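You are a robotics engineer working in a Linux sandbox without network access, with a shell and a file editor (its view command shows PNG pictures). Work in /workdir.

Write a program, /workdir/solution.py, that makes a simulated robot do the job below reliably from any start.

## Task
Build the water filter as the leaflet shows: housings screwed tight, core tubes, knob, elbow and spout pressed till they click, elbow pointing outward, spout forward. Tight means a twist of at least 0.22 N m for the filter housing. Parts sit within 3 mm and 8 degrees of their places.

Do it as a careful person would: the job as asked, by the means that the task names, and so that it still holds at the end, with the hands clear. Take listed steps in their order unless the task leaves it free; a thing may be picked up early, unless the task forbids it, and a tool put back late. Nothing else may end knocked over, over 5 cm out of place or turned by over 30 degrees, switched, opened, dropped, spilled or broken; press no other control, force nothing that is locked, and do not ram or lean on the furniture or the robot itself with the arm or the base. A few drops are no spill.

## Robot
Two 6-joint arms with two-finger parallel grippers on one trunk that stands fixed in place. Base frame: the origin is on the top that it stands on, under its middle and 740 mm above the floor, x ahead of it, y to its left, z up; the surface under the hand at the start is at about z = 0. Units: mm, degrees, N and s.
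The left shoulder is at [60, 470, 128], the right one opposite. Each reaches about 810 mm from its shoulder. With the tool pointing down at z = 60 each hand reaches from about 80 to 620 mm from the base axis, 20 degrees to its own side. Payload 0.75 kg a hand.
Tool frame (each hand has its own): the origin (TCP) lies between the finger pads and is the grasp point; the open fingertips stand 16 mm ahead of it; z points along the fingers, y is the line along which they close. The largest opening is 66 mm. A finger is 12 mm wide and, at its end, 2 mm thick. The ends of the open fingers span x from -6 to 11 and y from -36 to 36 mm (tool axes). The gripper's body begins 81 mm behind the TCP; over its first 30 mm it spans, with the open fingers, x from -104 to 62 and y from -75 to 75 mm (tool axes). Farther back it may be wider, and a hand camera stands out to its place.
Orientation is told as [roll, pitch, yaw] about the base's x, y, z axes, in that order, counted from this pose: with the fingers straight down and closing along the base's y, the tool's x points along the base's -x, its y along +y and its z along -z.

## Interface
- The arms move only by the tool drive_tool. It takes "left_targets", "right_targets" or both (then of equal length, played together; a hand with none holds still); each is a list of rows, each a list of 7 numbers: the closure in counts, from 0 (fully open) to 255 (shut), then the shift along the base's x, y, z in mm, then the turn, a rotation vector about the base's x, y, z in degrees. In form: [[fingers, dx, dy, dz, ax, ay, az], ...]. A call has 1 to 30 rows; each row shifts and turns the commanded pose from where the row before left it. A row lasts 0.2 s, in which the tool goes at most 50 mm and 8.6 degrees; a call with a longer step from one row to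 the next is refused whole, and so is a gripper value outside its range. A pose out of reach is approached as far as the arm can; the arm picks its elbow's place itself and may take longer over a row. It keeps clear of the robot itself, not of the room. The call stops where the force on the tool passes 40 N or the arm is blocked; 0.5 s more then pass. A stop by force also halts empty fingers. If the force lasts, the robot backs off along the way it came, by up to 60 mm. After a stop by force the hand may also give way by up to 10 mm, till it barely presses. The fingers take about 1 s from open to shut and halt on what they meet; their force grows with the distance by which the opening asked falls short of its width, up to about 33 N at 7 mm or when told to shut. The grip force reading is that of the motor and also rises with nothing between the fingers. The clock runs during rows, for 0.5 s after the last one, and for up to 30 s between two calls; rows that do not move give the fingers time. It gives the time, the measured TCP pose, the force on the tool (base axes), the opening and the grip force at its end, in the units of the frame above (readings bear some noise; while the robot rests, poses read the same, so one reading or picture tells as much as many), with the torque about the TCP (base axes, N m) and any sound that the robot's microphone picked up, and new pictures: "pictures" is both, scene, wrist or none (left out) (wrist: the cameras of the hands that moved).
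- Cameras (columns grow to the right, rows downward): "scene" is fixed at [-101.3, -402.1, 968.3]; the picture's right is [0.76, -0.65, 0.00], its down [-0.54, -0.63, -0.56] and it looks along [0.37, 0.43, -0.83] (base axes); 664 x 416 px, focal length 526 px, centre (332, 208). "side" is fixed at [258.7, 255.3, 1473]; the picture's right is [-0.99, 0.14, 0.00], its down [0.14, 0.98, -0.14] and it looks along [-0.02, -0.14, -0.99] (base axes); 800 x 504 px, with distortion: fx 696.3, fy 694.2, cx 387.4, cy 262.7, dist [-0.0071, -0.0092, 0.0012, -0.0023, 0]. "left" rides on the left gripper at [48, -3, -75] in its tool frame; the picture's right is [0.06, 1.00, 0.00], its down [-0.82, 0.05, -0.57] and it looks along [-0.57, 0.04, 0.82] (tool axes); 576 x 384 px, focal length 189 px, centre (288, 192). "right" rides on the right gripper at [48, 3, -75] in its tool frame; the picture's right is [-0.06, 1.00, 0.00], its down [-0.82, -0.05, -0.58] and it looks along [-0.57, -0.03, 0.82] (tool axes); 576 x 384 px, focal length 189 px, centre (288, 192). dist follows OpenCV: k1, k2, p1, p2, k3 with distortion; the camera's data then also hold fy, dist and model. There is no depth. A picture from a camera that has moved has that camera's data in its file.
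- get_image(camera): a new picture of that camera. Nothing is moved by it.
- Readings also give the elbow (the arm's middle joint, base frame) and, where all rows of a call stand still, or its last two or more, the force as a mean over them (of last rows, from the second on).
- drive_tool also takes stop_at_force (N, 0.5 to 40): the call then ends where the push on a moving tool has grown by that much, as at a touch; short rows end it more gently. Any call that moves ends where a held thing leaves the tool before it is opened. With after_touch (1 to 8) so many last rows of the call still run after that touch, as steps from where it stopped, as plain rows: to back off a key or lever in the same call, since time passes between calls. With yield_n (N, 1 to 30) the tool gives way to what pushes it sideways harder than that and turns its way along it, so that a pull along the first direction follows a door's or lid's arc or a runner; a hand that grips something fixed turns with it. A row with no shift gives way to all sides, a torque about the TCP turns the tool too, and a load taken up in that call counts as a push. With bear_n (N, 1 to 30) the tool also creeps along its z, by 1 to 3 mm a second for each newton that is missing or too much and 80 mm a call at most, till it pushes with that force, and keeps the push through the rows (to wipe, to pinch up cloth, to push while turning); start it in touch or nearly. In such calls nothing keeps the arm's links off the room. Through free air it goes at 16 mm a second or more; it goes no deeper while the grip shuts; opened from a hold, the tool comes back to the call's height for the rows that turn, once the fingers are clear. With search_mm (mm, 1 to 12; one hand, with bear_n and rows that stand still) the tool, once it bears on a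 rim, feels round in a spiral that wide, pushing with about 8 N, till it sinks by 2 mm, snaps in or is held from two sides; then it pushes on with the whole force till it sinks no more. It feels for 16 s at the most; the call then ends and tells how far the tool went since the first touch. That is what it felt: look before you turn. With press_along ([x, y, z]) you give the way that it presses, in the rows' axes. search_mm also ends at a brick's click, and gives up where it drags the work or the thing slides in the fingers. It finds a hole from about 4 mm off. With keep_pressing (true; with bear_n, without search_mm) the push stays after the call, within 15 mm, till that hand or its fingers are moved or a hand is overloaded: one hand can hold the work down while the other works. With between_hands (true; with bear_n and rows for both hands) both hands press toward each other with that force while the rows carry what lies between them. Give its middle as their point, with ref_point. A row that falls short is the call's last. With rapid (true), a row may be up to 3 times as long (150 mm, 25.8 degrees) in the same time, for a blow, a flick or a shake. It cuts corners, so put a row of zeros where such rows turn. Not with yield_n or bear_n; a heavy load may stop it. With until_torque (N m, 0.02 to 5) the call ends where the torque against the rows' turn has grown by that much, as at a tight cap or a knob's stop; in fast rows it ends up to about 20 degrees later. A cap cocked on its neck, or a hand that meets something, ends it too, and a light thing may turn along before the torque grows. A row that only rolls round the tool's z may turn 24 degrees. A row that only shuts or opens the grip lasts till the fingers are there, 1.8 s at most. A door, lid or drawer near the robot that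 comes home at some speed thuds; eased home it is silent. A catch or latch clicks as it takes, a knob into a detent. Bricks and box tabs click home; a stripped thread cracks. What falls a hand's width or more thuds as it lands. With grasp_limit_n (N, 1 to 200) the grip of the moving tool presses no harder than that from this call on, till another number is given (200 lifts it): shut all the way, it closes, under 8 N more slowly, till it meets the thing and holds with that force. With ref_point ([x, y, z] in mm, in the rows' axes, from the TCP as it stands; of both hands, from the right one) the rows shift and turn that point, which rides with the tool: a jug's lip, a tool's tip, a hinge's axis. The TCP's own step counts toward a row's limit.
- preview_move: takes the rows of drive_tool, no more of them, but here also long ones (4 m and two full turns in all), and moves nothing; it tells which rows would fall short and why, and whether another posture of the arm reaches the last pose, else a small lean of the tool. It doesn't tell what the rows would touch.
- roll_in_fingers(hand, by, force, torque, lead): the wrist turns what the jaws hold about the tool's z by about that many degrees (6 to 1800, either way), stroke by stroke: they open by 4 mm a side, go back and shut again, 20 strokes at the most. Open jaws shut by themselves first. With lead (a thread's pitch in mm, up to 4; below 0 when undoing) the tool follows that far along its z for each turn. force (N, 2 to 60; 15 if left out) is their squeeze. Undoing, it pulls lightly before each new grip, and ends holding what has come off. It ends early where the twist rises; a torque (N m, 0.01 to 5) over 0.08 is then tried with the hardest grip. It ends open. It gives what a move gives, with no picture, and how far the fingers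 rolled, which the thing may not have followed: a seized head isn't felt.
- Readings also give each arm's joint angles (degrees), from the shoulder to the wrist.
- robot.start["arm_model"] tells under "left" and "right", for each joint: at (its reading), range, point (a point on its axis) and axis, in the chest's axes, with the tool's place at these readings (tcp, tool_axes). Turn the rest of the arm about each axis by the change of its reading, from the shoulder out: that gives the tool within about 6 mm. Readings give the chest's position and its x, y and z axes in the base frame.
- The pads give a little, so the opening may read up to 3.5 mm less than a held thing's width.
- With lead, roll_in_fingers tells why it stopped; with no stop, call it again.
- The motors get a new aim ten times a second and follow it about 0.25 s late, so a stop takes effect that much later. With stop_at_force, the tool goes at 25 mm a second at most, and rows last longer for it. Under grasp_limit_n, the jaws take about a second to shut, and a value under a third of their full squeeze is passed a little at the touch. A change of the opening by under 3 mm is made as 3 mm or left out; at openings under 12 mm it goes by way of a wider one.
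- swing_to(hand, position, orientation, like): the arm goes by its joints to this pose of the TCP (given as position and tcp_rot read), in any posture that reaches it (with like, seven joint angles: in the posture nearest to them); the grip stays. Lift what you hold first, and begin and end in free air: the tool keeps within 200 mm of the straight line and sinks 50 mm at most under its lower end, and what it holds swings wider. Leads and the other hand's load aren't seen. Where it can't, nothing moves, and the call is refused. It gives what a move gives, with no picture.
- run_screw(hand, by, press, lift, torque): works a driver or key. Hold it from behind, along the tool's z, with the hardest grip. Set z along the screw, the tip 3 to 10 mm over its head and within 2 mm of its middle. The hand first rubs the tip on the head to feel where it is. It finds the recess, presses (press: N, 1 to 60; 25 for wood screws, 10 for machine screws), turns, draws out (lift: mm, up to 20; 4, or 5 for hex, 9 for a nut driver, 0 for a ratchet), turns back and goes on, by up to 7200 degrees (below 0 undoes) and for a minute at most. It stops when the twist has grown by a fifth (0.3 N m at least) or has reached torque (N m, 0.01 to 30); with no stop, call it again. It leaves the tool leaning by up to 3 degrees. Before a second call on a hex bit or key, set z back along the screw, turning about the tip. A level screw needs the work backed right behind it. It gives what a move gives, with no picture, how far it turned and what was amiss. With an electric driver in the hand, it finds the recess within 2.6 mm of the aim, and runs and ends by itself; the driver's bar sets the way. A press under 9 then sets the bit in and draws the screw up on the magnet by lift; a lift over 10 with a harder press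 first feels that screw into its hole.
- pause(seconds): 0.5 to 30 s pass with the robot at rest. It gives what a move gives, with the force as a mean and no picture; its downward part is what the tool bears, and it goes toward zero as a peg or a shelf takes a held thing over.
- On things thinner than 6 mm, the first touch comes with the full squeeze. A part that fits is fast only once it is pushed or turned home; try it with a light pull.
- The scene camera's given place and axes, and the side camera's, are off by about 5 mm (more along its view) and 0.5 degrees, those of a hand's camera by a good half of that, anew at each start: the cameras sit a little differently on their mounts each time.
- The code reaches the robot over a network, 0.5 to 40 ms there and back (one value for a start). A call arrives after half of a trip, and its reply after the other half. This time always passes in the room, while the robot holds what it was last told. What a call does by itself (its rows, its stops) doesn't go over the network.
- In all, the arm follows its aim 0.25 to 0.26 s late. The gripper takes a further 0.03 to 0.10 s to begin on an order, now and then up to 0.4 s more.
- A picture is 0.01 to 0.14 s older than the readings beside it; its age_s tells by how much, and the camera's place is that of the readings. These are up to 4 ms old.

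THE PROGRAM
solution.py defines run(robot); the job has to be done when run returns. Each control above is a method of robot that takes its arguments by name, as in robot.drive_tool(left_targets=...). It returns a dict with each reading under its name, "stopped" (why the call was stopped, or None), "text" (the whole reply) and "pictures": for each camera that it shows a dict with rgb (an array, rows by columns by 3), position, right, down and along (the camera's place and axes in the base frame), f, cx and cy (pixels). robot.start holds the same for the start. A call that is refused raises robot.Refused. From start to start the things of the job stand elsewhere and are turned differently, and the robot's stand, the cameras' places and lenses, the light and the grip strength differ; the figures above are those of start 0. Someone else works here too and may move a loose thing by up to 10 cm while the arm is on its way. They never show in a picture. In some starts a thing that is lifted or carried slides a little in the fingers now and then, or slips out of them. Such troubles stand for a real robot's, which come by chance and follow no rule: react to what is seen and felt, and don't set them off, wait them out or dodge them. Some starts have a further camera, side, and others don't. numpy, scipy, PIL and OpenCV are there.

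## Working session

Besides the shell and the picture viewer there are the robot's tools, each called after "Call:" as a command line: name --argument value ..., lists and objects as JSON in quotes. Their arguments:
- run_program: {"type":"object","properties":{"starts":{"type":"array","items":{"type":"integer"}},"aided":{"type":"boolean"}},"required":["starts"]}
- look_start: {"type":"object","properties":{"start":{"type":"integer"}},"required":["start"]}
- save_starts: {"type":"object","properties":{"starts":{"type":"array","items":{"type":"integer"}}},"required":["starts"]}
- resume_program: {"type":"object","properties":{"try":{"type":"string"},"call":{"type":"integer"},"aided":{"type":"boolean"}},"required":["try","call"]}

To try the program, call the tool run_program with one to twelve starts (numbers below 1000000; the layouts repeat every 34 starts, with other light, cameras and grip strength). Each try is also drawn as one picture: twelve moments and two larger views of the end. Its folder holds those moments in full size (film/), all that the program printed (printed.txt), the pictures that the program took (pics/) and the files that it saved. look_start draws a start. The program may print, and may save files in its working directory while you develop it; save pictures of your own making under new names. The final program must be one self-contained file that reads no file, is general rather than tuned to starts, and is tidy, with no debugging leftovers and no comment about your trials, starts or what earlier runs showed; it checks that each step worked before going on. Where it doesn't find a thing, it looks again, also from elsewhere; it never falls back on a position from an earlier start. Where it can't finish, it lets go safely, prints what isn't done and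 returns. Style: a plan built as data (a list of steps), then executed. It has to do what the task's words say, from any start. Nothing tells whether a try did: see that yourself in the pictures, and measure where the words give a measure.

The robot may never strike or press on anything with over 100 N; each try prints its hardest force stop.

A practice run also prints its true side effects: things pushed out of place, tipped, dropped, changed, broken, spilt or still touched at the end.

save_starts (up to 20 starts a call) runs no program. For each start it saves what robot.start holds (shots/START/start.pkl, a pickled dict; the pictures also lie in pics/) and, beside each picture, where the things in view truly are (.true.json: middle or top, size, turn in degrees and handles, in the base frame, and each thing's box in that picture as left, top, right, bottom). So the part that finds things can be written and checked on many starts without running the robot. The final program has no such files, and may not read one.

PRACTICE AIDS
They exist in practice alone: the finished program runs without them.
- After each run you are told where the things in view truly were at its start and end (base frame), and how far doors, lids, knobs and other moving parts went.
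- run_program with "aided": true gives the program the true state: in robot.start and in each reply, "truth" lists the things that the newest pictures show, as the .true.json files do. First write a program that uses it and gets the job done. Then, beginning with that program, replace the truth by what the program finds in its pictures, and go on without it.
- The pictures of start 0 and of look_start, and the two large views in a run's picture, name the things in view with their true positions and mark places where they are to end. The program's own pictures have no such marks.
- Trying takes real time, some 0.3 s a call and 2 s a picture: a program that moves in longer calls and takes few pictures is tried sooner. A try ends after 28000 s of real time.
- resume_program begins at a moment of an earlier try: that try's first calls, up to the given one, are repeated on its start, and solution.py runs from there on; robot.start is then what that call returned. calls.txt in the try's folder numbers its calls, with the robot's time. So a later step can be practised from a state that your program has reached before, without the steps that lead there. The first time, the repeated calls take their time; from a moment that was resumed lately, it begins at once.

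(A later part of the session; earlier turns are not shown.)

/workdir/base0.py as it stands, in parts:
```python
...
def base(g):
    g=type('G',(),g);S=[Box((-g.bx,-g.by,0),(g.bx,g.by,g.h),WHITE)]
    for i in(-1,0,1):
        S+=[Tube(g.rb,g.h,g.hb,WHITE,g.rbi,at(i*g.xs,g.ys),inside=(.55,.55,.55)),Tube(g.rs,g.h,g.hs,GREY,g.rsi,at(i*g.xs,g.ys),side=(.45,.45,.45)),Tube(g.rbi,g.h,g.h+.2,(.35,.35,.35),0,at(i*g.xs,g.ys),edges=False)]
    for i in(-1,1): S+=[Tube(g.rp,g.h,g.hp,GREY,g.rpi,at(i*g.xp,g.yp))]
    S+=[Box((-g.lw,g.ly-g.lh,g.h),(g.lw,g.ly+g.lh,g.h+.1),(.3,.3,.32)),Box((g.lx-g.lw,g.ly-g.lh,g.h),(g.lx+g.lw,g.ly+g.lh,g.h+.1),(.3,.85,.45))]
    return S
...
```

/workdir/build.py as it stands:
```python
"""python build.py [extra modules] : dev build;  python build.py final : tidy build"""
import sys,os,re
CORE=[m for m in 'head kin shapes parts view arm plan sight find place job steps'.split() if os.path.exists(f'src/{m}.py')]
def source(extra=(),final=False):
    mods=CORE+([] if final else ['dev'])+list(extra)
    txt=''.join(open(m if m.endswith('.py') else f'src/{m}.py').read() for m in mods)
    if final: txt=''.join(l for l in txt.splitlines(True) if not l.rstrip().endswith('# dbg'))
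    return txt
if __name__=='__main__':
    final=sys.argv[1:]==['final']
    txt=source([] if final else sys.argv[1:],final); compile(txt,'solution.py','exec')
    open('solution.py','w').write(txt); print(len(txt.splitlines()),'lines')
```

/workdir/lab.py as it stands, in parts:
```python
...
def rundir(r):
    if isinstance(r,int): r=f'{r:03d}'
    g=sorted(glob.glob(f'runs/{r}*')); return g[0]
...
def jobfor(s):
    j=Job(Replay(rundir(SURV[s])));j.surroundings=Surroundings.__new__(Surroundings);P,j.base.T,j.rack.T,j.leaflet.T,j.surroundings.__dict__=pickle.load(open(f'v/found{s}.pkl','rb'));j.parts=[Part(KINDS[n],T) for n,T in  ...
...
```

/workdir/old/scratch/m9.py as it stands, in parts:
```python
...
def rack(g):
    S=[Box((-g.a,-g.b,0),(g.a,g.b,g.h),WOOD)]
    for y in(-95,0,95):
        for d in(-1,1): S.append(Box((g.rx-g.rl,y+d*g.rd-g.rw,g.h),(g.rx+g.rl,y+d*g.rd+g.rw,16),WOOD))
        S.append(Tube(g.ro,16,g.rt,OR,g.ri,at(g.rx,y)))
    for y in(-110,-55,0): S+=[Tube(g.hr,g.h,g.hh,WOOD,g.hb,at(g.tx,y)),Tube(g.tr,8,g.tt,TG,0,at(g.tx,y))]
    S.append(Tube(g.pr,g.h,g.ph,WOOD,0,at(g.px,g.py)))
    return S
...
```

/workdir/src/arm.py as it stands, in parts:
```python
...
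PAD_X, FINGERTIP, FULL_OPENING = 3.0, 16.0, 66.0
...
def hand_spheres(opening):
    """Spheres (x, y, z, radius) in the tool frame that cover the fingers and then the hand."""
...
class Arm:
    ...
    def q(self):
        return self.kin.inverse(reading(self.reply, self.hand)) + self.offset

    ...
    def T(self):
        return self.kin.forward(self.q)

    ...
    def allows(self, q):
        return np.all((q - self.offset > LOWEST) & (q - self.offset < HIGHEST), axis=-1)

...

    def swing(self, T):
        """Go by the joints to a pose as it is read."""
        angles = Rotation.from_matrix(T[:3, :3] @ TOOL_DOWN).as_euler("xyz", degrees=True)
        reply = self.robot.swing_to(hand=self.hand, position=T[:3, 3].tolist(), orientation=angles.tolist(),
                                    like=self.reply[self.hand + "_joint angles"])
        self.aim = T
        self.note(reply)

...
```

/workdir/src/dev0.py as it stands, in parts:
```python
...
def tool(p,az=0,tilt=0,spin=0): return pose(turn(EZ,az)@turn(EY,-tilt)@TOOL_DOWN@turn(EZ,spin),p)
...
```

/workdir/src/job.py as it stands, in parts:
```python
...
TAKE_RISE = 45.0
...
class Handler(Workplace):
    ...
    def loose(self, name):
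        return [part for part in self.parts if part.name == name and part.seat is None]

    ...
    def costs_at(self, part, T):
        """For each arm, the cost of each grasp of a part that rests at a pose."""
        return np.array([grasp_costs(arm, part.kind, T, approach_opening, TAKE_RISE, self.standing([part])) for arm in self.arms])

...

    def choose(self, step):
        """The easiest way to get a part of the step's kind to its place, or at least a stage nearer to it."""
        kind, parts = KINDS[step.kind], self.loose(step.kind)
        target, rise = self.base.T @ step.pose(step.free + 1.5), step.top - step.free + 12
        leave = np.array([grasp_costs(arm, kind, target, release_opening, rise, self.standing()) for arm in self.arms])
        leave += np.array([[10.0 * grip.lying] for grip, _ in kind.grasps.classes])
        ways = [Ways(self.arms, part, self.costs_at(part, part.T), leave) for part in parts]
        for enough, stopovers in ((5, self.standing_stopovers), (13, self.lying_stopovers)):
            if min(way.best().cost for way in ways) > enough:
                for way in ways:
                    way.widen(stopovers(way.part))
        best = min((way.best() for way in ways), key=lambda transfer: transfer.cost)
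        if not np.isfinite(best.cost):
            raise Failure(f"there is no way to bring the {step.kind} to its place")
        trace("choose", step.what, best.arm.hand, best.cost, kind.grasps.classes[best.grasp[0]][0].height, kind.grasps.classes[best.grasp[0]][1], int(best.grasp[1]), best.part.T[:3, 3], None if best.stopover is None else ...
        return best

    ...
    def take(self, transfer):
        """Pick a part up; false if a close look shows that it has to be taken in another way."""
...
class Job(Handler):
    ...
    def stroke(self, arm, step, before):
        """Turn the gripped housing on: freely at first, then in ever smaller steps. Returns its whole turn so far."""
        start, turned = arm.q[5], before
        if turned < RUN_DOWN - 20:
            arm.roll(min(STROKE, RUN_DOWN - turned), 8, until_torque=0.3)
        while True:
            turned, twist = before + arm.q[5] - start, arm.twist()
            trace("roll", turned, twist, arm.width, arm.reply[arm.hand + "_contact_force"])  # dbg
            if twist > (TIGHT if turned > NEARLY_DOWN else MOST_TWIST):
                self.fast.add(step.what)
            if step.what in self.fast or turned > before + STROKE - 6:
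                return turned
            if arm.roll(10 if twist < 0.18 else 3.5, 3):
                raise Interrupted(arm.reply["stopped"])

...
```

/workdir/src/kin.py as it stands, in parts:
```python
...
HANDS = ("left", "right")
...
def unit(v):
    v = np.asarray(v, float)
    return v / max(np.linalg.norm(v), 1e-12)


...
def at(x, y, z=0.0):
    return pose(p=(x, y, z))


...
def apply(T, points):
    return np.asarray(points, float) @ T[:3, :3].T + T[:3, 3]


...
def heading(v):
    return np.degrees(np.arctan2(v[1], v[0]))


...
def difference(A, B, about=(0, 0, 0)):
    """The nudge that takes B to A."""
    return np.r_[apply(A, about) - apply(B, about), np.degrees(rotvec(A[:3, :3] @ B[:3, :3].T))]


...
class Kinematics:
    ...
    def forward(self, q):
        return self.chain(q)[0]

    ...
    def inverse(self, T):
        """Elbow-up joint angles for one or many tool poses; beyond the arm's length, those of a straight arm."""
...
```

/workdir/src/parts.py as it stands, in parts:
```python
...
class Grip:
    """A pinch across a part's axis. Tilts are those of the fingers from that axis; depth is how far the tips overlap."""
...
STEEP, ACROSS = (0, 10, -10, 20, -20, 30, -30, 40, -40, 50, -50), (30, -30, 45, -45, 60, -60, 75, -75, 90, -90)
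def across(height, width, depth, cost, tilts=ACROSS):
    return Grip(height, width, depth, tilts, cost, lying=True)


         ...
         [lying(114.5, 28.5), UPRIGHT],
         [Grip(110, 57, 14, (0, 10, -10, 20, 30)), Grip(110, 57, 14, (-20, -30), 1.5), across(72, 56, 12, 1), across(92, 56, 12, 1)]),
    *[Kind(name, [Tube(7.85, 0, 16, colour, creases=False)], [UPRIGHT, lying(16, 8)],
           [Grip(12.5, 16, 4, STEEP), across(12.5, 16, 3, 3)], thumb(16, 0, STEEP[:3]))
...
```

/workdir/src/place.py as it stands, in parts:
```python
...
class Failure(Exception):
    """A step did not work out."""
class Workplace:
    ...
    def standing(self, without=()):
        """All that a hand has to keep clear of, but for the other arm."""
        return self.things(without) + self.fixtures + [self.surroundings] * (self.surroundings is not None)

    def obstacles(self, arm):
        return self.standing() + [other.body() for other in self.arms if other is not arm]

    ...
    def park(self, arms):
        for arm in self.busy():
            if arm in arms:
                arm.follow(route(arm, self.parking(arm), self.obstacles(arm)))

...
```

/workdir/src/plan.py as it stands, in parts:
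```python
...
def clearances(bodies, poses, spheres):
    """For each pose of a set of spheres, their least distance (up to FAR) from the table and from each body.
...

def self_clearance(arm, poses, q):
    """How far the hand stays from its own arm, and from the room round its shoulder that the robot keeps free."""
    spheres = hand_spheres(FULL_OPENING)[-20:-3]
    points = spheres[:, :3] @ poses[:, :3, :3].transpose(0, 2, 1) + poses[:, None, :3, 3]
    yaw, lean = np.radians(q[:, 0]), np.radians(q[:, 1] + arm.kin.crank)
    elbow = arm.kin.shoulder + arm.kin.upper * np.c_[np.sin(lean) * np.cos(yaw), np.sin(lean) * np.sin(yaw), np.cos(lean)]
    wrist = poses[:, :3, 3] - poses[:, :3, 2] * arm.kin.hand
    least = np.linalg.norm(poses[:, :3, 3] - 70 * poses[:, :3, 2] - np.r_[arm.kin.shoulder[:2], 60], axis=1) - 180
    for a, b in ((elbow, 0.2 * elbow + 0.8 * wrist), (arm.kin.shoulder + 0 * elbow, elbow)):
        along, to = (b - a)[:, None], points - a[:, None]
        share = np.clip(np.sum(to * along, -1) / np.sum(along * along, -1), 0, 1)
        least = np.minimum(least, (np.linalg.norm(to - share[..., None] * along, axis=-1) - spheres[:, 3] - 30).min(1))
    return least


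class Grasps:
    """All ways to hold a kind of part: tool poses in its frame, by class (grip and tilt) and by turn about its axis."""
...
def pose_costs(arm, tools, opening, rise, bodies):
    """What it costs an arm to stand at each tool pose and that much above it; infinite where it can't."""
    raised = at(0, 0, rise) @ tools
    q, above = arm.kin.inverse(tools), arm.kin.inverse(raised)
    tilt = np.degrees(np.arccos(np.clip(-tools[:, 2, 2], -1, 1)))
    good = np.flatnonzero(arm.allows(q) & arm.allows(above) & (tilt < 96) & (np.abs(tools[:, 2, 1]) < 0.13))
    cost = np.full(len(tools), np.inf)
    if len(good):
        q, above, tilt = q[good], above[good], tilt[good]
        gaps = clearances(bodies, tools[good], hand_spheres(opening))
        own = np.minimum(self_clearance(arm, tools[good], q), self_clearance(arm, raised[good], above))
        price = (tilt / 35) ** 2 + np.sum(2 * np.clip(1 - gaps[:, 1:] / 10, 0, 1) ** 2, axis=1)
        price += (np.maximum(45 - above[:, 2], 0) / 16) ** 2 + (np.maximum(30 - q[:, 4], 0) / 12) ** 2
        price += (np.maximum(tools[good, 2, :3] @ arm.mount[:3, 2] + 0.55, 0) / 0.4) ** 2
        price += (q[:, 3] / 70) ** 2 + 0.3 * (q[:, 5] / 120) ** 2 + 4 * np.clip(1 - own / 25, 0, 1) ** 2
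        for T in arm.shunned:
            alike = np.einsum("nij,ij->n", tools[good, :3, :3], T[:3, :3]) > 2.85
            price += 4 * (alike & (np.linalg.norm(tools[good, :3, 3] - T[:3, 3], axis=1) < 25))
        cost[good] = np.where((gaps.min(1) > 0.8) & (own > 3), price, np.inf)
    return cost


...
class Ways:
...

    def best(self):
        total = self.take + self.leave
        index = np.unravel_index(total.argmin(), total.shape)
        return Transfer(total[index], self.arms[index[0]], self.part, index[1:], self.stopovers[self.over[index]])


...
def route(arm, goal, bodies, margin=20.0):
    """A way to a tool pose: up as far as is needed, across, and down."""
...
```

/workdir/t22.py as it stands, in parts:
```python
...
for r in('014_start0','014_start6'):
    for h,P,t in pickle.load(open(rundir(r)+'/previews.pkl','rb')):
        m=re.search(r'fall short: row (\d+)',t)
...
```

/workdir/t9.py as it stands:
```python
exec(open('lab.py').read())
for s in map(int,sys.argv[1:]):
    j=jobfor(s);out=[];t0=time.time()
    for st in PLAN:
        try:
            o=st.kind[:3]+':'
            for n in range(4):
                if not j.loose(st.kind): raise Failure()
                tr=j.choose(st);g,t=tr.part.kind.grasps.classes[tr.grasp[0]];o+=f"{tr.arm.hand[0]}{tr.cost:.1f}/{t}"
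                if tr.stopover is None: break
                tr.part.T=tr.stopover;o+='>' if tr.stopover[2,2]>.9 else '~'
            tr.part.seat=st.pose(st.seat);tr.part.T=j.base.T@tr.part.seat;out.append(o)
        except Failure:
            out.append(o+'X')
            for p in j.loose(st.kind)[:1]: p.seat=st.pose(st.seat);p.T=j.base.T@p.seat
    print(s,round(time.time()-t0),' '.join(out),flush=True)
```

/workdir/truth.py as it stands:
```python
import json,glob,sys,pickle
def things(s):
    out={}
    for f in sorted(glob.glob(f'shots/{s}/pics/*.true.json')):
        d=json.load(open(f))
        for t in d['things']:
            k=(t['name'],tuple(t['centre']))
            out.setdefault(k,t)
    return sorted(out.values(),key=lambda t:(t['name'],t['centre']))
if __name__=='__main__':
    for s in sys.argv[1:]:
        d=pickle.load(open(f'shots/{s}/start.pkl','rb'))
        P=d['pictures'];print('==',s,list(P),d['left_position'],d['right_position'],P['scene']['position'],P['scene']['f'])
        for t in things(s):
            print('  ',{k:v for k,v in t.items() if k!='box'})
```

```bash
cd /workdir && cat > t25.py <<'E'
exec(open('lab.py').read())
j=jobfor(9)
for p in j.loose('housing'):
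    print(p.T[:3,3],p.T[:3,2],apply(p.T,p.centre))
    c=j.costs_at(p,p.T)+p.kind.grasps.cost
    for a,ca in zip(j.arms,c):
        k=np.unravel_index(ca.argmin(),ca.shape);print('  ',a.hand,ca[k],p.kind.grasps.classes[k[0]][0].height,p.kind.grasps.classes[k[0]][1],np.isfinite(ca).sum())
for p in j.parts: print(p.name,apply(p.T,p.centre),p.T[:3,2])
print(j.base.T[:3,3],heading(j.base.T[:3,0]),j.rack.T[:3,3])
E
python t25.py; ls shots/9/pics
```

```text
[ 163.2  -302.76   28.36] [-0.98 -0.21 -0.  ] [ 104.93 -315.22   28.08]
   left inf 110 0 0
   right inf 110 0 0
[ 395.21 -255.5    28.26] [ 0.68  0.73 -0.  ] [ 435.81 -211.89   28.03]
   left inf 110 0 0
   right 1.0030952905253687 72 90 2
[ 275.28 -241.19   28.67] [-0.44 -0.9  -0.  ] [ 249.17 -294.75   28.4 ]
   left inf 110 0 0
   right 1.0102922296974524 72 -90 14
ring [421.98 378.09  19.67] [-0.  0.  1.]
ring [326.84 378.98  19.26] [-0.    0.01  1.  ]
ring [232.27 379.38  19.49] [-0.    0.01  1.  ]
tube [327.19 291.98  62.52] [-0.  0.  1.]
tube [215.7  291.82  63.01] [0. 0. 1.]
tube [271.51 292.17  62.27] [-0.  0.  1.]
housing [ 104.93 -315.22   28.08] [-0.98 -0.21 -0.  ]
housing [ 435.81 -211.89   28.03] [ 0.68  0.73 -0.  ]
housing [ 249.17 -294.75   28.4 ] [-0.44 -0.9  -0.  ]
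green cartridge [ 336.76 -202.29   35.11] [-0.  0.  1.]
black cartridge [ 76.06 -73.83  35.02] [0.   0.01 1.  ]
white cartridge [ 375.02 -122.72   35.3 ] [-0.01 -0.01  1.  ]
disc [410.09 203.67   6.42] [-0. -0.  1.]
disc [388.54  -1.35   6.7 ] [ 0. -0.  1.]
disc [369.05  93.73   6.73] [0. 0. 1.]
valve [423.17  56.09   8.57] [-0.  0.  1.]
strainer [124.37   2.06   8.6 ] [0. 0. 1.]
knob [ 378.9  -337.3     7.75] [ 0. -0.  1.]
elbow [ 34.85 271.05  15.57] [ 0. -0.  1.]
spout [500.02 400.75   8.42] [-0.92 -0.36 -0.15]
[250.99  45.53   0.  ] -92.52873980812087 [326.97 336.41   0.98]
000_left.json
000_left.png
000_left.true.json
000_right.json
000_right.png
000_right.true.json
000_scene.json
000_scene.png
000_scene.true.json
000_side.json
000_side.png
000_side.true.json
```

View /workdir/shots/9/pics/000_side.png

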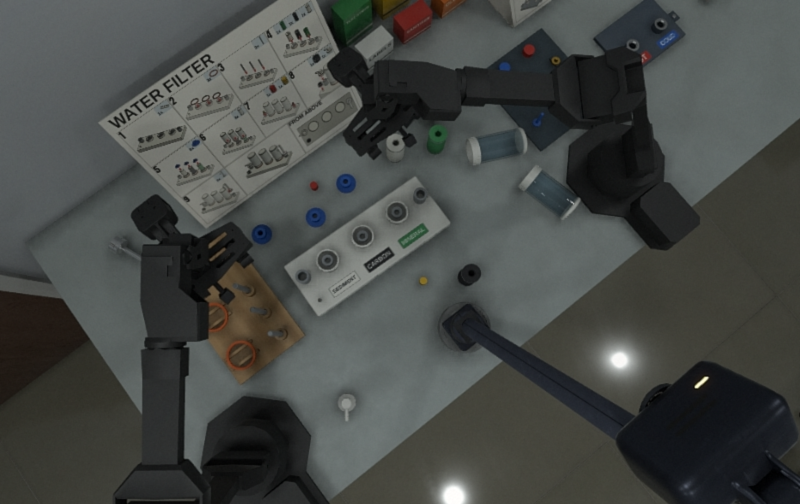

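```bash
cd /workdir && cat > t25.py <<'E'
exec(open('lab.py').read())
j=jobfor(9)
p=j.loose('housing')[0];arm=j.arms[1]
G=Grasps(p.kind,[across(h,56,12,1) for h in (25,40,55,72,92)])
for (g,t),tools,c in zip(G.classes,G.tools,G.cost):
    T=p.T@tools;q=arm.kin.inverse(T);ok=(np.abs(T[:,2,1])<.13)&(T[:,2,2]<0.1)&np.isfinite(c)
    for k in np.flatnonzero(ok):
        own=self_clearance(arm,T[k:k+1],q[k:k+1])[0];gap=clearances(j.standing([p]),T[k:k+1],hand_spheres(66)).min()
        pc=pose_costs(arm,T[k:k+1],66,45,j.standing([p]))[0]
        print(g.height,t,k,q[k].round(),arm.allows(q[k]),round(own),round(gap,1),round(pc,1))
E
python t25.py | awk '$0 ~ /True/' | head -70; grep -n "keep\|180" x4.py | head
```

```text
25 45 0 [116. -10. 162. -55.  57. -33.] True -26 6.1 inf
25 60 0 [100. -22. 161. -42.  48. -61.] True -18 14.6 inf
25 75 0 [ 81. -24. 157. -21.  44. -96.] True -8 15.6 inf
25 -75 12 [ 79. -24. 156. -20.  44.  81.] True -5 15.4 inf
25 90 0 [  65.  -20.  152.   -0.   48. -127.] True 3 16.2 3.4
25 -90 12 [ 64. -19. 151.  -0.  48.  52.] True 7 16.2 2.2
40 45 0 [122. -10. 161. -51.  60. -31.] True -31 1.3 inf
40 60 0 [106. -21. 160. -40.  51. -57.] True -24 7.3 inf
40 -60 12 [104. -22. 160. -40.  51. 120.] True -22 9.6 inf
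40 75 0 [ 87. -26. 158. -21.  46. -91.] True -16 15.5 inf
40 -75 12 [ 84. -26. 157. -21.  46.  86.] True -12 15.3 inf
40 90 0 [  69.  -22.  153.   -0.   49. -123.] True -5 16.1 inf
40 -90 12 [ 67. -21. 152.  -0.  49.  56.] True -2 16.1 inf
55 30 0 [137.   8. 158. -50.  69. -12.] True -37 -28.9 inf
55 45 0 [127.  -8. 160. -47.  61. -29.] True -35 -0.9 inf
55 -45 12 [126. -10. 160. -48.  62. 149.] True -33 -0.5 inf
55 60 0 [112. -21. 160. -38.  53. -53.] True -29 2.1 inf
55 -60 12 [110. -22. 160. -38.  53. 124.] True -27 3.7 inf
55 75 0 [ 92. -26. 158. -21.  48. -86.] True -22 10.5 inf
55 -75 12 [ 90. -26. 158. -20.  47.  92.] True -19 13.4 inf
55 90 0 [  74.  -24.  154.   -0.   49. -118.] True -13 16.0 inf
55 -90 12 [ 72. -23. 154.  -0.  49.  60.] True -10 16.0 inf
72 30 0 [141.   9. 156. -46.  70. -13.] True -38 -29.0 inf
72 45 0 [132.  -7. 159. -43.  63. -27.] True -37 -1.0 inf
72 -45 12 [131.  -9. 159. -44.  64. 151.] True -36 -1.0 inf
72 60 0 [118. -20. 160. -36.  56. -49.] True -33 -0.8 inf
72 -60 12 [116. -21. 159. -36.  56. 129.] True -31 -0.3 inf
72 75 0 [ 99. -27. 158. -20.  49. -80.] True -27 3.6 inf
72 -75 12 [ 97. -27. 158. -20.  49.  98.] True -25 5.6 inf
72 90 0 [  79.  -26.  156.   -0.   50. -113.] True -20 12.8 inf
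72 -90 12 [ 77. -25. 155.  -0.  50.  65.] True -18 12.7 inf
92 30 0 [146.  10. 154. -41.  72. -13.] True -36 -29.1 inf
92 45 0 [138.  -5. 157. -39.  65. -25.] True -37 1.5 inf
92 -45 12 [137.  -7. 157. -40.  66. 153.] True -36 0.6 inf
92 60 0 [125. -19. 158. -33.  58. -44.] True -35 -1.0 inf
92 -60 12 [124. -20. 158. -33.  58. 134.] True -34 -0.9 inf
92 75 0 [107. -27. 158. -20.  51. -72.] True -31 -0.7 inf
92 -75 12 [105. -27. 158. -20.  51. 105.] True -30 0.1 inf
92 90 0 [  86.  -27.  157.   -0.   51. -105.] True -27 5.1 inf
92 -90 12 [ 84. -27. 156.  -0.  50.  72.] True -25 5.6 inf
13:            goal = hand_pose((*p, rng.uniform(15, 120)), rng.uniform(0, 360), rng.choice([0, 10, 20, 30, 45]), rng.choice([0, 180]))
```

```bash
cd /workdir && cat x4.py; ls runs/014*; head -c 1500 runs/014*/printed.txt; cat t24.py t23.py | head -60
```

```text
def main(robot):
    job = Job(robot)
    for arm in job.arms:
        arm.swing(job.parking(arm))
    rng, data = np.random.default_rng(int(robot.start["left_position"][0] * 10)), []
    for arm in job.arms:
        while len(data) < 200 * (1 + (arm.side < 0)):
            near = rng.random() < 0.65
            centre = arm.kin.shoulder[:2] if near else np.zeros(2)
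            p = centre + (turn(EZ, rng.uniform(-110, 60) * arm.side if near else rng.uniform(-80, 110) * arm.side) @ EX)[:2] * rng.uniform(115, 240)
            goal = hand_pose((*p, rng.uniform(15, 120)), rng.uniform(0, 360), rng.choice([0, 10, 20, 30, 45]), rng.choice([0, 180]))
            q = arm.kin.inverse(goal)
            ins = at(*(unit(np.r_[p - centre, 0]) * 80)) @ goal
            if not (arm.allows(q) and arm.allows(arm.kin.inverse(at(0, 0, 100) @ ins))): continue
            gap = clearances(job.fixtures, goal[None], hand_spheres(66)).min()
            if not -15 < gap or (gap > 24.9 and rng.random() < 0.7): continue
            a, b = arm.kin.inverse(arm.aim), arm.kin.inverse(at(0, 0, 100) @ ins)
            poses = [arm.kin.forward(a + (b - a) * k / 8) for k in range(1, 9)] + [at(0, 0, 50) @ ins] + [nudged(ins, difference(goal, ins) * k / 16) for k in range(17)]
            rows = [[0, *difference(B, A).tolist()] for A, B in zip([arm.aim] + poses, poses)]
            try: text = robot.preview_move(**{arm.hand + "_targets": rows})["text"]
            except robot.Refused as e: text = "REFUSED " + str(e)
            data.append((arm.hand, np.array(poses), text))
    pickle.dump(data, open("previews.pkl", "wb"))
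    for t in list({d[2][:25]: d[2] for d in data}.values())[:4]: print(t[:400])
    arm = job.arms[1]
    job.go(arm, hand_pose((250, -250, 60), 30, 20))
    for k in range(3):
        t0, T0 = arm.reply["t"], arm.T
        angles = Rotation.from_matrix(arm.aim[:3, :3] @ TOOL_DOWN).as_euler("xyz", degrees=True)
        arm.note(robot.swing_to(hand=arm.hand, position=arm.aim[:3, 3].tolist(), orientation=angles.tolist(), like=arm.reply["right_joint angles"]))
        print(arm.reply["t"] - t0, difference(arm.T, T0), [l for l in arm.reply["text"].split("\n") if not l.startswith(("left", "right", "chest"))])
        arm.follow(arm.line(at(20, 0, -10) @ arm.T))
runs/014_start0:
calls.txt
film
film.png
log.pkl
pics
previews.pkl
printed.txt
solution.py
trace.txt

runs/014_start6:
calls.txt
film
film.png
log.pkl
pics
previews.pkl
printed.txt
solution.py
trace.txt
==> runs/014_start0/printed.txt <==
every row is in reach
left hand would fall short: row 21, 22, 23, 24, 25, 26 (row 21: the arm would meet the robot's body; short by 7.0 mm and 0.0 degrees; no clear posture reaches the last pose from here; it does with the tool turned by [22.0, 21.0, 0.0] degrees about the base axes)
right hand would fall short: row 26 (row 26: the arm would meet the robot's body; short by 8.0 mm and 0.0 degrees; no clear posture reaches the last pose from here; it does with the tool turned by [15.0, 3.0, 3.0] degrees about the base axes)
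0.6999999999999993 [ 0.5   0.   -2.2  -0.13  0.04 -0.23] ['t: 24.5']
0.7999999999999972 [ 0.7  0.5  0.   0.  -0.  -0. ] ['t: 26.4']
0.6999999999999993 [ 1.2  1.  -1.4  0.  -0.  -0.1] ['t: 28.3']
calls 409 real 76 cpu 4

==> runs/014_start6/printed.txt <==
every row is in reach
left hand would fall short: row 26 (row 26: the arm would meet the robot's body; short by 5.0 mm and 0.0 degrees; no clear posture reaches the last pose from here; it does with the tool turned by [4.0, 14.0, -2.0] degrees about the base axes)
right hand would fall short: row 26 (row 26: the arm would meet the robot's body; short by 7.0 mm and 0.0 degrees; no clear posture reaches the last pose from here; it does with the tool turned by [-11.0, 0.0, -11.0] degrees about the base axes)
0.7000000000000011 [-0.1   0.8  -0.8   0.13 -0.04 -0.06] ['t: 16.3']
0.7000000000000028 [ 0.9   0.3  -0.8   0.05 -0.09 -0.1 ] ['t: 18.1']
0.6999999999999993 [ 0.4   0.4  -0.5   0.08  0.05  0.04] ['t: 19.9']
calls 409 real 72 cpu 4
exec(open('lab.py').read())
O=[];oth=[];JJ=[]
for run in ('013_start0','013_start30','013_start10'):
    S=snaps(run)
    for k,s in enumerate(S):
        if s['tag']=='confirm' and s['parts'][s['part']][0]=='housing' and s['reach']>=8:
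            j,arm,v=restore(run,s);p=j.parts[s['part']]
            if j.confirm(v,p,s['reach'],0.45):
                T=p.T.copy();T[2,3]=0 if T[2,2]>.9 else 28.4;O.append([v,T]);oth.append([b.moved(b.T.copy()) for b in j.things([p])])
mk=lambda G:[Tube(G['r'],0,G['h'],WHITE,G['b']),Tube(G['r2'],G['h'],G['h2'],GLASS),Tube(G['r3'],G['h2'],G['h3'],WHITE)]
G=geofit(mk,dict(r=28.2,h=16,b=24,r2=26.1,h2=108,r3=28.2,h3=116),['r','h','b','r2','h2','r3','h3'],O,(2,2,.3,.1,.1,2),widths=(4,3,2,2,1.5,1.5),others=lambda i:oth[i])
ims=[zoom(v,apply(T,(0,0,58)),75,[Body('h',mk(G),T)],o,size=300) for (v,T),o in zip(O,oth)]
print(len(O));mont(ims[::2][:12],labels=['']*12,cols=4,scale=1,gain=1)
exec(open('lab.py').read())
for run in ('013_start0','013_start30','013_start10'):
    for s in snaps(run):
        if s['tag']=='fitted' and s['step'] in('inlet strainer','check valve'):
            j,arm,v=restore(run,s);p=j.parts[s['part']];p.solids[0].z1=16;p.T=j.base.T@p.seat
            other=Part(KINDS['valve' if p.name=='strainer' else 'strainer'],p.T)
            print(run,s['n'],p.name,round(hue_miss([v],p,j.things([p])),2),round(hue_miss([v],other,j.things([p])),2),round(hue_miss([v],Body('x',[Tube(7.8,0,16,BLACK)],p.T),j.things([p])),2),angle(v.eye-p.T[:3,3],EZ).round())
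```

```bash
cd /workdir && cat > t26.py <<'E'
exec(open('lab.py').read())
import re
j=jobfor(9);B=[];OKs=[]
for r in ('014_start0','014_start6'):
    for hand,poses,text in pickle.load(open(rundir(r)+'/previews.pkl','rb')):
        arm=j.arms[HANDS.index(hand)];sh=arm.kin.shoulder
        m=re.search(r'row (\d+): ([^;]*); short by ([\d.]+)',text)
        near=np.linalg.norm(poses[-1][:2,3]-sh[:2])<260
        if not near: continue
        if m:
            k=int(m.group(1))-1
            if k>=10: B.append((poses[k],float(m.group(3)),sh,m.group(2),arm))
        else: OKs.append((poses[-1],sh,arm))
print(len(B),len(OKs),{b[3] for b in B})
f=lambda T,sh,back=70,z=60:np.linalg.norm(T[:3,3]-back*T[:3,2]-np.r_[sh[:2],z])
print('bad',np.sort([f(b[0],b[2])+b[1] for b in B]).round())
print('ok',np.sort([f(o[0],o[1]) for o in OKs]).round()[:60])
for b in sorted(B,key=lambda b:f(b[0],b[2])):
    q=b[4].kin.inverse(b[0]);print(round(f(b[0],b[2])+b[1]),q.round(),(b[0][:3,3]-np.r_[b[2][:2],0]).round(),b[0][:3,2].round(2),b[0][:3,0].round(2))
E
python t26.py | head -70
```

```text
215 389 {"the arm would meet the robot's body"}
bad [136. 141. 148. 156. 158. 159. 159. 160. 160. 161. 161. 162. 163. 163. 163. 164. 164. 164. 164. 165. 166. 167. 167. 168. 168. 168. 169. 169. 169. 170. 170. 170. 170. 171. 171. 171. 171. 172. 172.
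 172. 172. 172. 172. 172. 173. 173. 173. 173. 173. 174. 174. 174. 174. 174. 174. 175. 175. 175. 175. 175. 175. 175. 176. 176. 176. 176. 176. 177. 177. 177. 177. 177. 178. 178. 178. 178. 178. 178.
 178. 178. 179. 179. 179. 179. 179. 179. 179. 179. 179. 179. 179. 179. 180. 180. 180. 180. 180. 180. 180. 180. 180. 180. 180. 181. 181. 181. 181. 181. 181. 181. 181. 181. 182. 182. 182. 182. 182.
 182. 182. 182. 183. 183. 183. 183. 183. 183. 183. 183. 183. 183. 183. 183. 183. 183. 184. 184. 184. 184. 184. 184. 184. 184. 184. 184. 184. 184. 185. 185. 185. 185. 185. 185. 185. 185. 185. 185.
 186. 186. 186. 186. 186. 186. 186. 186. 186. 186. 186. 187. 187. 187. 187. 187. 187. 188. 188. 188. 188. 189. 189. 189. 189. 189. 190. 190. 190. 190. 190. 190. 191. 191. 191. 192. 192. 192. 192.
 193. 193. 193. 194. 194. 194. 194. 194. 195. 195. 195. 198. 201. 201. 202. 208. 210. 216. 217. 240.]
ok [148. 151. 152. 154. 157. 157. 157. 157. 157. 159. 160. 160. 163. 164. 164. 164. 164. 164. 164. 164. 165. 165. 166. 166. 167. 167. 167. 167. 168. 169. 169. 169. 169. 170. 170. 171. 172. 172. 173.
 173. 173. 173. 174. 174. 174. 174. 175. 175. 175. 175. 175. 175. 176. 176. 176. 176. 177. 177. 177. 177.]
136 [-52. -32. 160.   0.  52.   9.] [  78. -100.   28.] [ 0.  0. -1.] [-0.48  0.87  0.  ]
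141 [ 22. -33. 159.   0.  54.   3.] [119.  48.  35.] [ 0.  0. -1.] [-0.94 -0.33  0.  ]
148 [-58. -48. 163.  15.  50. -45.] [ 111. -101.   59.] [ 0.32 -0.13 -0.94] [-0.87  0.35 -0.34]
156 [-78. -54. 158. -17.  64.  58.] [ -28. -132.   91.] [-0.22 -0.26 -0.94] [ 0.61  0.72 -0.34]
158 [-73. -36. 155.   0.  60.  25.] [  40. -129.   59.] [ 0.  0. -1.] [0.14 0.99 0.  ]
161 [ -7. -48. 156.   3.  63. 162.] [134.  -5.  83.] [ 0.17  0.03 -0.98] [0.97 0.18 0.17]
159 [ 18. -35. 159.   6.  47. -30.] [143.  63.  43.] [ 0.12  0.12 -0.98] [-0.7  -0.69 -0.17]
159 [-101.  -31.  159.   10.   46.  -53.] [  -4. -158.   34.] [ 0.1  -0.14 -0.98] [-0.58  0.8  -0.17]
160 [-99. -38. 161.  22.  47. -67.] [  29. -161.   50.] [ 0.24 -0.25 -0.94] [-0.65  0.68 -0.34]
160 [126. -41. 160. -21.  50.  64.] [-46. 154.  59.] [ 0.09  0.33 -0.94] [-0.26 -0.9  -0.34]
161 [-30. -22. 157.   0.  45.  26.] [133. -77.  17.] [ 0.  0. -1.] [-0.56  0.83  0.  ]
163 [ 49. -29. 159.  11.  45. 121.] [ 83. 136.  30.] [-0.03  0.17 -0.98] [-0.19  0.97  0.17]
164 [ 95. -50. 155. -21.  72. -94.] [ 58. 115. 100.] [ 0.33  0.09 -0.94] [0.91 0.24 0.34]
163 [115. -40. 158. -40.  86. -54.] [ 91. 108. 116.] [ 0.71  0.   -0.71] [0.71 0.   0.71]
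162 [-70. -51. 162.  46.  79.  71.] [156. -17. 113.] [ 0.63  0.31 -0.71] [0.63 0.31 0.71]
163 [ -68.  -25.  152.    5.   62. -156.] [  65. -121.   46.] [ 0.02  0.17 -0.98] [-0.09 -0.98 -0.17]
165 [ 88. -33. 159.   8.  46. -38.] [-13. 161.  40.] [-0.09  0.15 -0.98] [ 0.51 -0.84 -0.17]
164 [-76. -40. 159.  22.  53. -72.] [  93. -132.   63.] [ 0.33 -0.09 -0.94] [-0.9   0.26 -0.34]
164 [-102.  -30.  160.   27.   45.  -87.] [  31. -166.   36.] [ 0.29 -0.18 -0.94] [-0.79  0.51 -0.34]
167 [ 49. -23. 152.  -6.  60. -27.] [105.  94.  42.] [-0.03 -0.17 -0.98] [-0.18 -0.97  0.17]
167 [-84. -22. 156.   0.  46.  34.] [  15. -158.   20.] [ 0.  0. -1.] [0.48 0.88 0.  ]
168 [ -7. -16. 153.  -7.  52. 153.] [145. -35.  16.] [-0.16 -0.07 -0.98] [ 0.89  0.41 -0.17]
164 [104. -26. 162. -43.  46. 108.] [ 59. 171.  35.] [ 0.45  0.23 -0.87] [-0.77 -0.39 -0.5 ]
166 [-21. -40. 154.  10.  61. -67.] [144. -23.  75.] [ 0.13  0.11 -0.98] [-0.74 -0.65 -0.17]
170 [ 53. -13. 150. -11.  61. 159.] [107.  90.  26.] [-0.05 -0.34 -0.94] [ 0.14  0.93 -0.34]
169 [-110.  -16.  148.    6.   67.   13.] [ -26. -131.   44.] [ 0.2   0.28 -0.94] [0.55 0.76 0.34]
171 [ -0. -20. 156.   0.  45. 137.] [162.  -0.  17.] [ 0.  0. -1.] [0.74 0.68 0.  ]
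168 [ 33. -27. 158.  11.  42. -53.] [128. 112.  27.] [ 0.04  0.17 -0.98] [-0.21 -0.96 -0.17]
169 [ 26. -37. 155.   9.  55. -53.] [128.  92.  63.] [ 0.05  0.17 -0.98] [-0.26 -0.95 -0.17]
168 [-41. -21. 146.   2.  75.   4.] [ 98. -76.  68.] [-0.24  0.24 -0.94] [-0.66  0.67  0.34]
170 [-86. -40. 152.  11.  68. -93.] [  43. -130.   88.] [ 0.17  0.01 -0.98] [-0.98 -0.04 -0.17]
171 [-56. -41. 152. -21.  72. -75.] [  10. -137.   96.] [-0.31 -0.15 -0.94] [-0.84 -0.42  0.34]
170 [-79. -32. 160.  24.  42. -71.] [  86. -155.   41.] [ 0.31 -0.14 -0.94] [-0.85  0.4  -0.34]
173 [  39.  -30.  157.  -10.   47. -125.] [145.  83.  40.] [ 0.17 -0.03 -0.98] [ 0.97 -0.16  0.17]
172 [ 34. -27. 162.  26.  33. -64.] [122. 138.  23.] [ 0.07  0.33 -0.94] [-0.2  -0.92 -0.34]
169 [ 67. -26. 154.   0.  53. 124.] [ 63. 145.  41.] [ 0.  0. -1.] [-0.54  0.84  0.  ]
171 [ 58. -24. 155.  25.  53.  69.] [ 23. 164.  41.] [-0.31  0.15 -0.94] [-0.84  0.42  0.34]
170 [ 46. -21. 155.   0.  46. 137.] [114. 118.  21.] [ 0.  0. -1.] [0.02 1.   0.  ]
172 [ 67. -22. 153.  11.  54.  55.] [ 33. 154.  35.] [-0.17 -0.01 -0.98] [-0.98 -0.08  0.17]
172 [-40. -27. 149. -24.  78. -44.] [  34. -132.   88.] [-0.49 -0.12 -0.87] [-0.84 -0.2   0.5 ]
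171 [  7. -23. 154.   0.  48.  43.] [161.  21.  28.] [ 0.  0. -1.] [-0.82  0.58  0.  ]
174 [114. -15. 154. -42.  71. -38.] [ 69. 155.  64.] [ 0.71 -0.03 -0.71] [ 0.71 -0.03  0.71]
172 [-70. -26. 155. -13.  50. -93.] [  22. -163.   40.] [-0.15 -0.09 -0.98] [-0.85 -0.51  0.17]
173 [-23. -25. 160.  52.  63.  51.] [168.  81.  71.] [ 0.2   0.68 -0.71] [0.2  0.68 0.71]
172 [-49.  -9. 150. -25.  63. -32.] [  33. -151.   29.] [-0.5   0.   -0.87] [-0.87  0.01  0.5 ]
173 [ -45.  -26.  153.    0.   53. -136.] [ 112. -114.   42.] [ 0.  0. -1.] [ 0. -1.  0.]
172 [  71.  -31.  152.    0.   58. -135.] [ 50. 145.  60.] [ 0.  0. -1.] [0.89 0.45 0.  ]
176 [-76. -22. 157. -13.  41.  72.] [  12. -173.   21.] [-0.13 -0.12 -0.98] [ 0.73  0.66 -0.17]
174 [ 70. -30. 153.  12.  58. -99.] [ 20. 155.  58.] [-0.17  0.05 -0.98] [ 0.94 -0.3  -0.17]
174 [-110.  -30.  149.   25.   79.   47.] [  40. -130.   96.] [ 0.48  0.12 -0.87] [0.84 0.21 0.5 ]
174 [ 36.  -9. 149.  10.  59.  19.] [100. 108.  18.] [-0.34 -0.06 -0.94] [-0.93 -0.16  0.34]
175 [ -23.  -26.  153.    0.   53. -143.] [148. -62.  44.] [ 0.  0. -1.] [ 0.5  -0.87  0.  ]
172 [-19. -25. 150.  -6.  64. 150.] [131. -66.  57.] [-0.17 -0.04 -0.98] [ 0.96  0.23 -0.17]
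174 [-61. -18. 149. -15.  65. -34.] [  28. -145.   47.] [-0.32  0.11 -0.94] [-0.89  0.31  0.34]
173 [ 86. -33. 155. -23.  59.  97.] [ 78. 143.  68.] [ 0.34  0.01 -0.94] [-0.94 -0.02 -0.34]
173 [-78. -22. 154. -13.  50. -76.] [   0. -165.   31.] [-0.17 -0.02 -0.98] [-0.98 -0.11  0.17]
174 [107. -16. 154. -34.  58. 132.] [ 49. 163.  36.] [ 0.5  -0.03 -0.87] [-0.86  0.05 -0.5 ]
175 [ 44. -23. 154.   0.  50. -43.] [118. 114.  33.] [ 0.  0. -1.] [-0.06 -1.    0.  ]
175 [-101.    3.  145.   26.   73. -161.] [  59. -134.   28.] [ 0.52  0.48 -0.71] [-0.52 -0.48 -0.71]
176 [ 81. -19. 155. -35.  58. -53.] [119. 126.  43.] [ 0.46 -0.2  -0.87] [ 0.79 -0.35  0.5 ]
178 [-70. -40. 151.  11.  68.  96.] [  79. -117.   92.] [ 0.17  0.03 -0.98] [0.97 0.17 0.17]Traceback (most recent call last):
  File "/workdir/t26.py", line 19, in <module>
    q=b[4].kin.inverse(b[0]);print(round(f(b[0],b[2])+b[1]),q.round(),(b[0][:3,3]-np.r_[b[2][:2],0]).round(),b[0][:3,2].round(2),b[0][:3,0].round(2))
                             ~~~~~^^^^^^^^^^^^^^^^^^^^^^^^^^^^^^^^^^^^^^^^^^^^^^^^^^^^^^^^^^^^^^^^^^^^^^^^^^^^^^^^^^^^^^^^^^^^^^^^^^^^^^^^^^^^^^^^^^^
BrokenPipeError: [Errno 32] Broken pipe
```

```bash
cd /workdir && python - <<'E'
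import re
def sub(f,a,b,n=1):
    s=open(f).read(); assert s.count(a)>=1,(f,a); open(f,'w').write(s.replace(a,b) if n==0 else s.replace(a,b,n))
sub('src/parts.py','''Grip(110, 57, 14, (-20, -30), 1.5), across(72, 56, 12, 1), across(92, 56, 12, 1)]),''','''Grip(110, 57, 14, (-20, -30), 1.5),
          across(72, 56, 12, 1), across(92, 56, 12, 1), across(52, 56, 12, 3, ACROSS[4:]), across(32, 56, 12, 5, ACROSS[4:])]),''')
sub('src/plan.py','''    """How far the hand stays from its own arm, and from the room round its shoulder that the robot keeps free."""
    spheres = hand_spheres(FULL_OPENING)[-20:-3]''','''    """How far the hand stays from its own arm and shoulder."""
    spheres = hand_spheres(FULL_OPENING)[-20:-3]''')
sub('src/plan.py','''    least = np.linalg.norm(poses[:, :3, 3] - 70 * poses[:, :3, 2] - np.r_[arm.kin.shoulder[:2], 60], axis=1) - 180
''','''    least = np.maximum(shoulder_room(arm, poses), 0.4 * shoulder_room(arm, poses) + 15)
''')
sub('src/plan.py','''def self_clearance(arm, poses, q):''','''def shoulder_room(arm, poses):
    """About how far the hand is from the space round its shoulder that the robot keeps free."""
    return np.linalg.norm(poses[..., :3, 3] - 70 * poses[..., :3, 2] - np.r_[arm.kin.shoulder[:2], 60], axis=-1) - 180


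def self_clearance(arm, poses, q):''')
sub('src/plan.py','''0.3 * (q[:, 5] / 120) ** 2 + 4 * np.clip(1 - own / 25, 0, 1) ** 2''','''0.3 * (q[:, 5] / 120) ** 2 + 4 * np.clip(1 - own / 25, 0, 1) ** 2
        price += np.maximum(20 - shoulder_room(arm, tools[good]), 0) / 6''')
sub('src/plan.py','''    def best(self):''','''    def bar(self, transfer):
        self.take[(self.arms.index(transfer.arm), *transfer.grasp)] = np.inf

    def best(self):''')
sub('src/arm.py','''    def swing(self, T):''','''    def reaches(self, path):
        """Whether the robot would let the arm pass through some joint poses."""
        poses = [self.aim] + [self.kin.forward(q - self.offset) for q in path[::-len(path) // 30][::-1]]
        rows = [[self.closure, *difference(B, A).tolist()] for A, B in zip(poses, poses[1:])]
        return "fall short" not in self.robot.preview_move(**{self.hand + "_targets": rows})["text"]

    def swing(self, T):''')
sub('src/job.py','''        best = min((way.best() for way in ways), key=lambda transfer: transfer.cost)
        if not np.isfinite(best.cost):
            raise Failure(f"there is no way to bring the {step.kind} to its place")
''','''        while True:
            way = min(ways, key=lambda option: option.best().cost)
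            best = way.best()
            if not np.isfinite(best.cost):
                raise Failure(f"there is no way to bring the {step.kind} to its place")
            if self.permitted(best.arm, best.part.T @ kind.grasps.tools[best.grasp]):
                break
            way.bar(best)
''')
sub('src/job.py','''    def choose(self, step):''','''    def permitted(self, arm, tool):
        """Whether the robot lets a hand come to a pose, with some room to spare; near the shoulder it is asked."""
        if shoulder_room(arm, tool) > 25:
            return True
        self.park([other for other in self.arms if other is not arm])
        nearer = at(*4 * unit(arm.kin.shoulder[:2] - tool[:2, 3])) @ tool
        return arm.reaches(route(arm, at(0, 0, TAKE_RISE) @ nearer, self.obstacles(arm)) + [arm.kin.inverse(nearer)])

    def choose(self, step):''')
E
python - <<'E'
l=list(range(7));print(l[::-len(l)//30][::-1]); l=list(range(47));print(l[::-len(l)//30][::-1])
E
sed -i 's/^    j=jobfor(s);out/    j=jobfor(s);j.permitted=lambda a,t:shoulder_room(a,t)>-12;out/' t9.py; python t9.py 9 0; python build.py
```

```text
[0, 1, 2, 3, 4, 5, 6]
[0, 2, 4, 6, 8, 10, 12, 14, 16, 18, 20, 22, 24, 26, 28, 30, 32, 34, 36, 38, 40, 42, 44, 46]
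9 21 rin:l2.2/0 rin:l2.2/0 rin:l2.8/0 tub:l0.0/0 tub:l0.0/0 tub:l0.1/0 whi:l2.0/30 bla:l0.0/0 gre:r0.0/0 dis:l0.1/0 dis:l0.1/0 dis:l0.4/10 hou:r8.8/-60>l0.0/0 hou:r10.5/90~r7.4/45>l0.0/0 hou:r17.9/-90~r7.4/-60>r0.0/0 str:l1.3/10 val:r1.9/20 kno:r3.2/-40 elb:l0.5/10 spo:l15.4/60>r3.3/30
0 19 rin:l2.1/0 rin:l2.2/0 rin:l4.3/0 tub:l0.0/0 tub:l0.0/0 tub:l0.7/20 whi:r2.1/30 bla:r0.2/10 gre:r0.0/0 dis:l0.1/0 dis:r0.4/10 dis:r0.6/10 hou:r7.9/45>l0.0/0 hou:r8.1/-60>r0.7/20 hou:r9.9/-90~r7.0/-60>r0.0/0 str:r3.2/0>l1.2/10 val:r1.2/10 kno:r2.1/-30 elb:l0.3/10 spo:l14.7/60>r2.3/30
2233 lines
```

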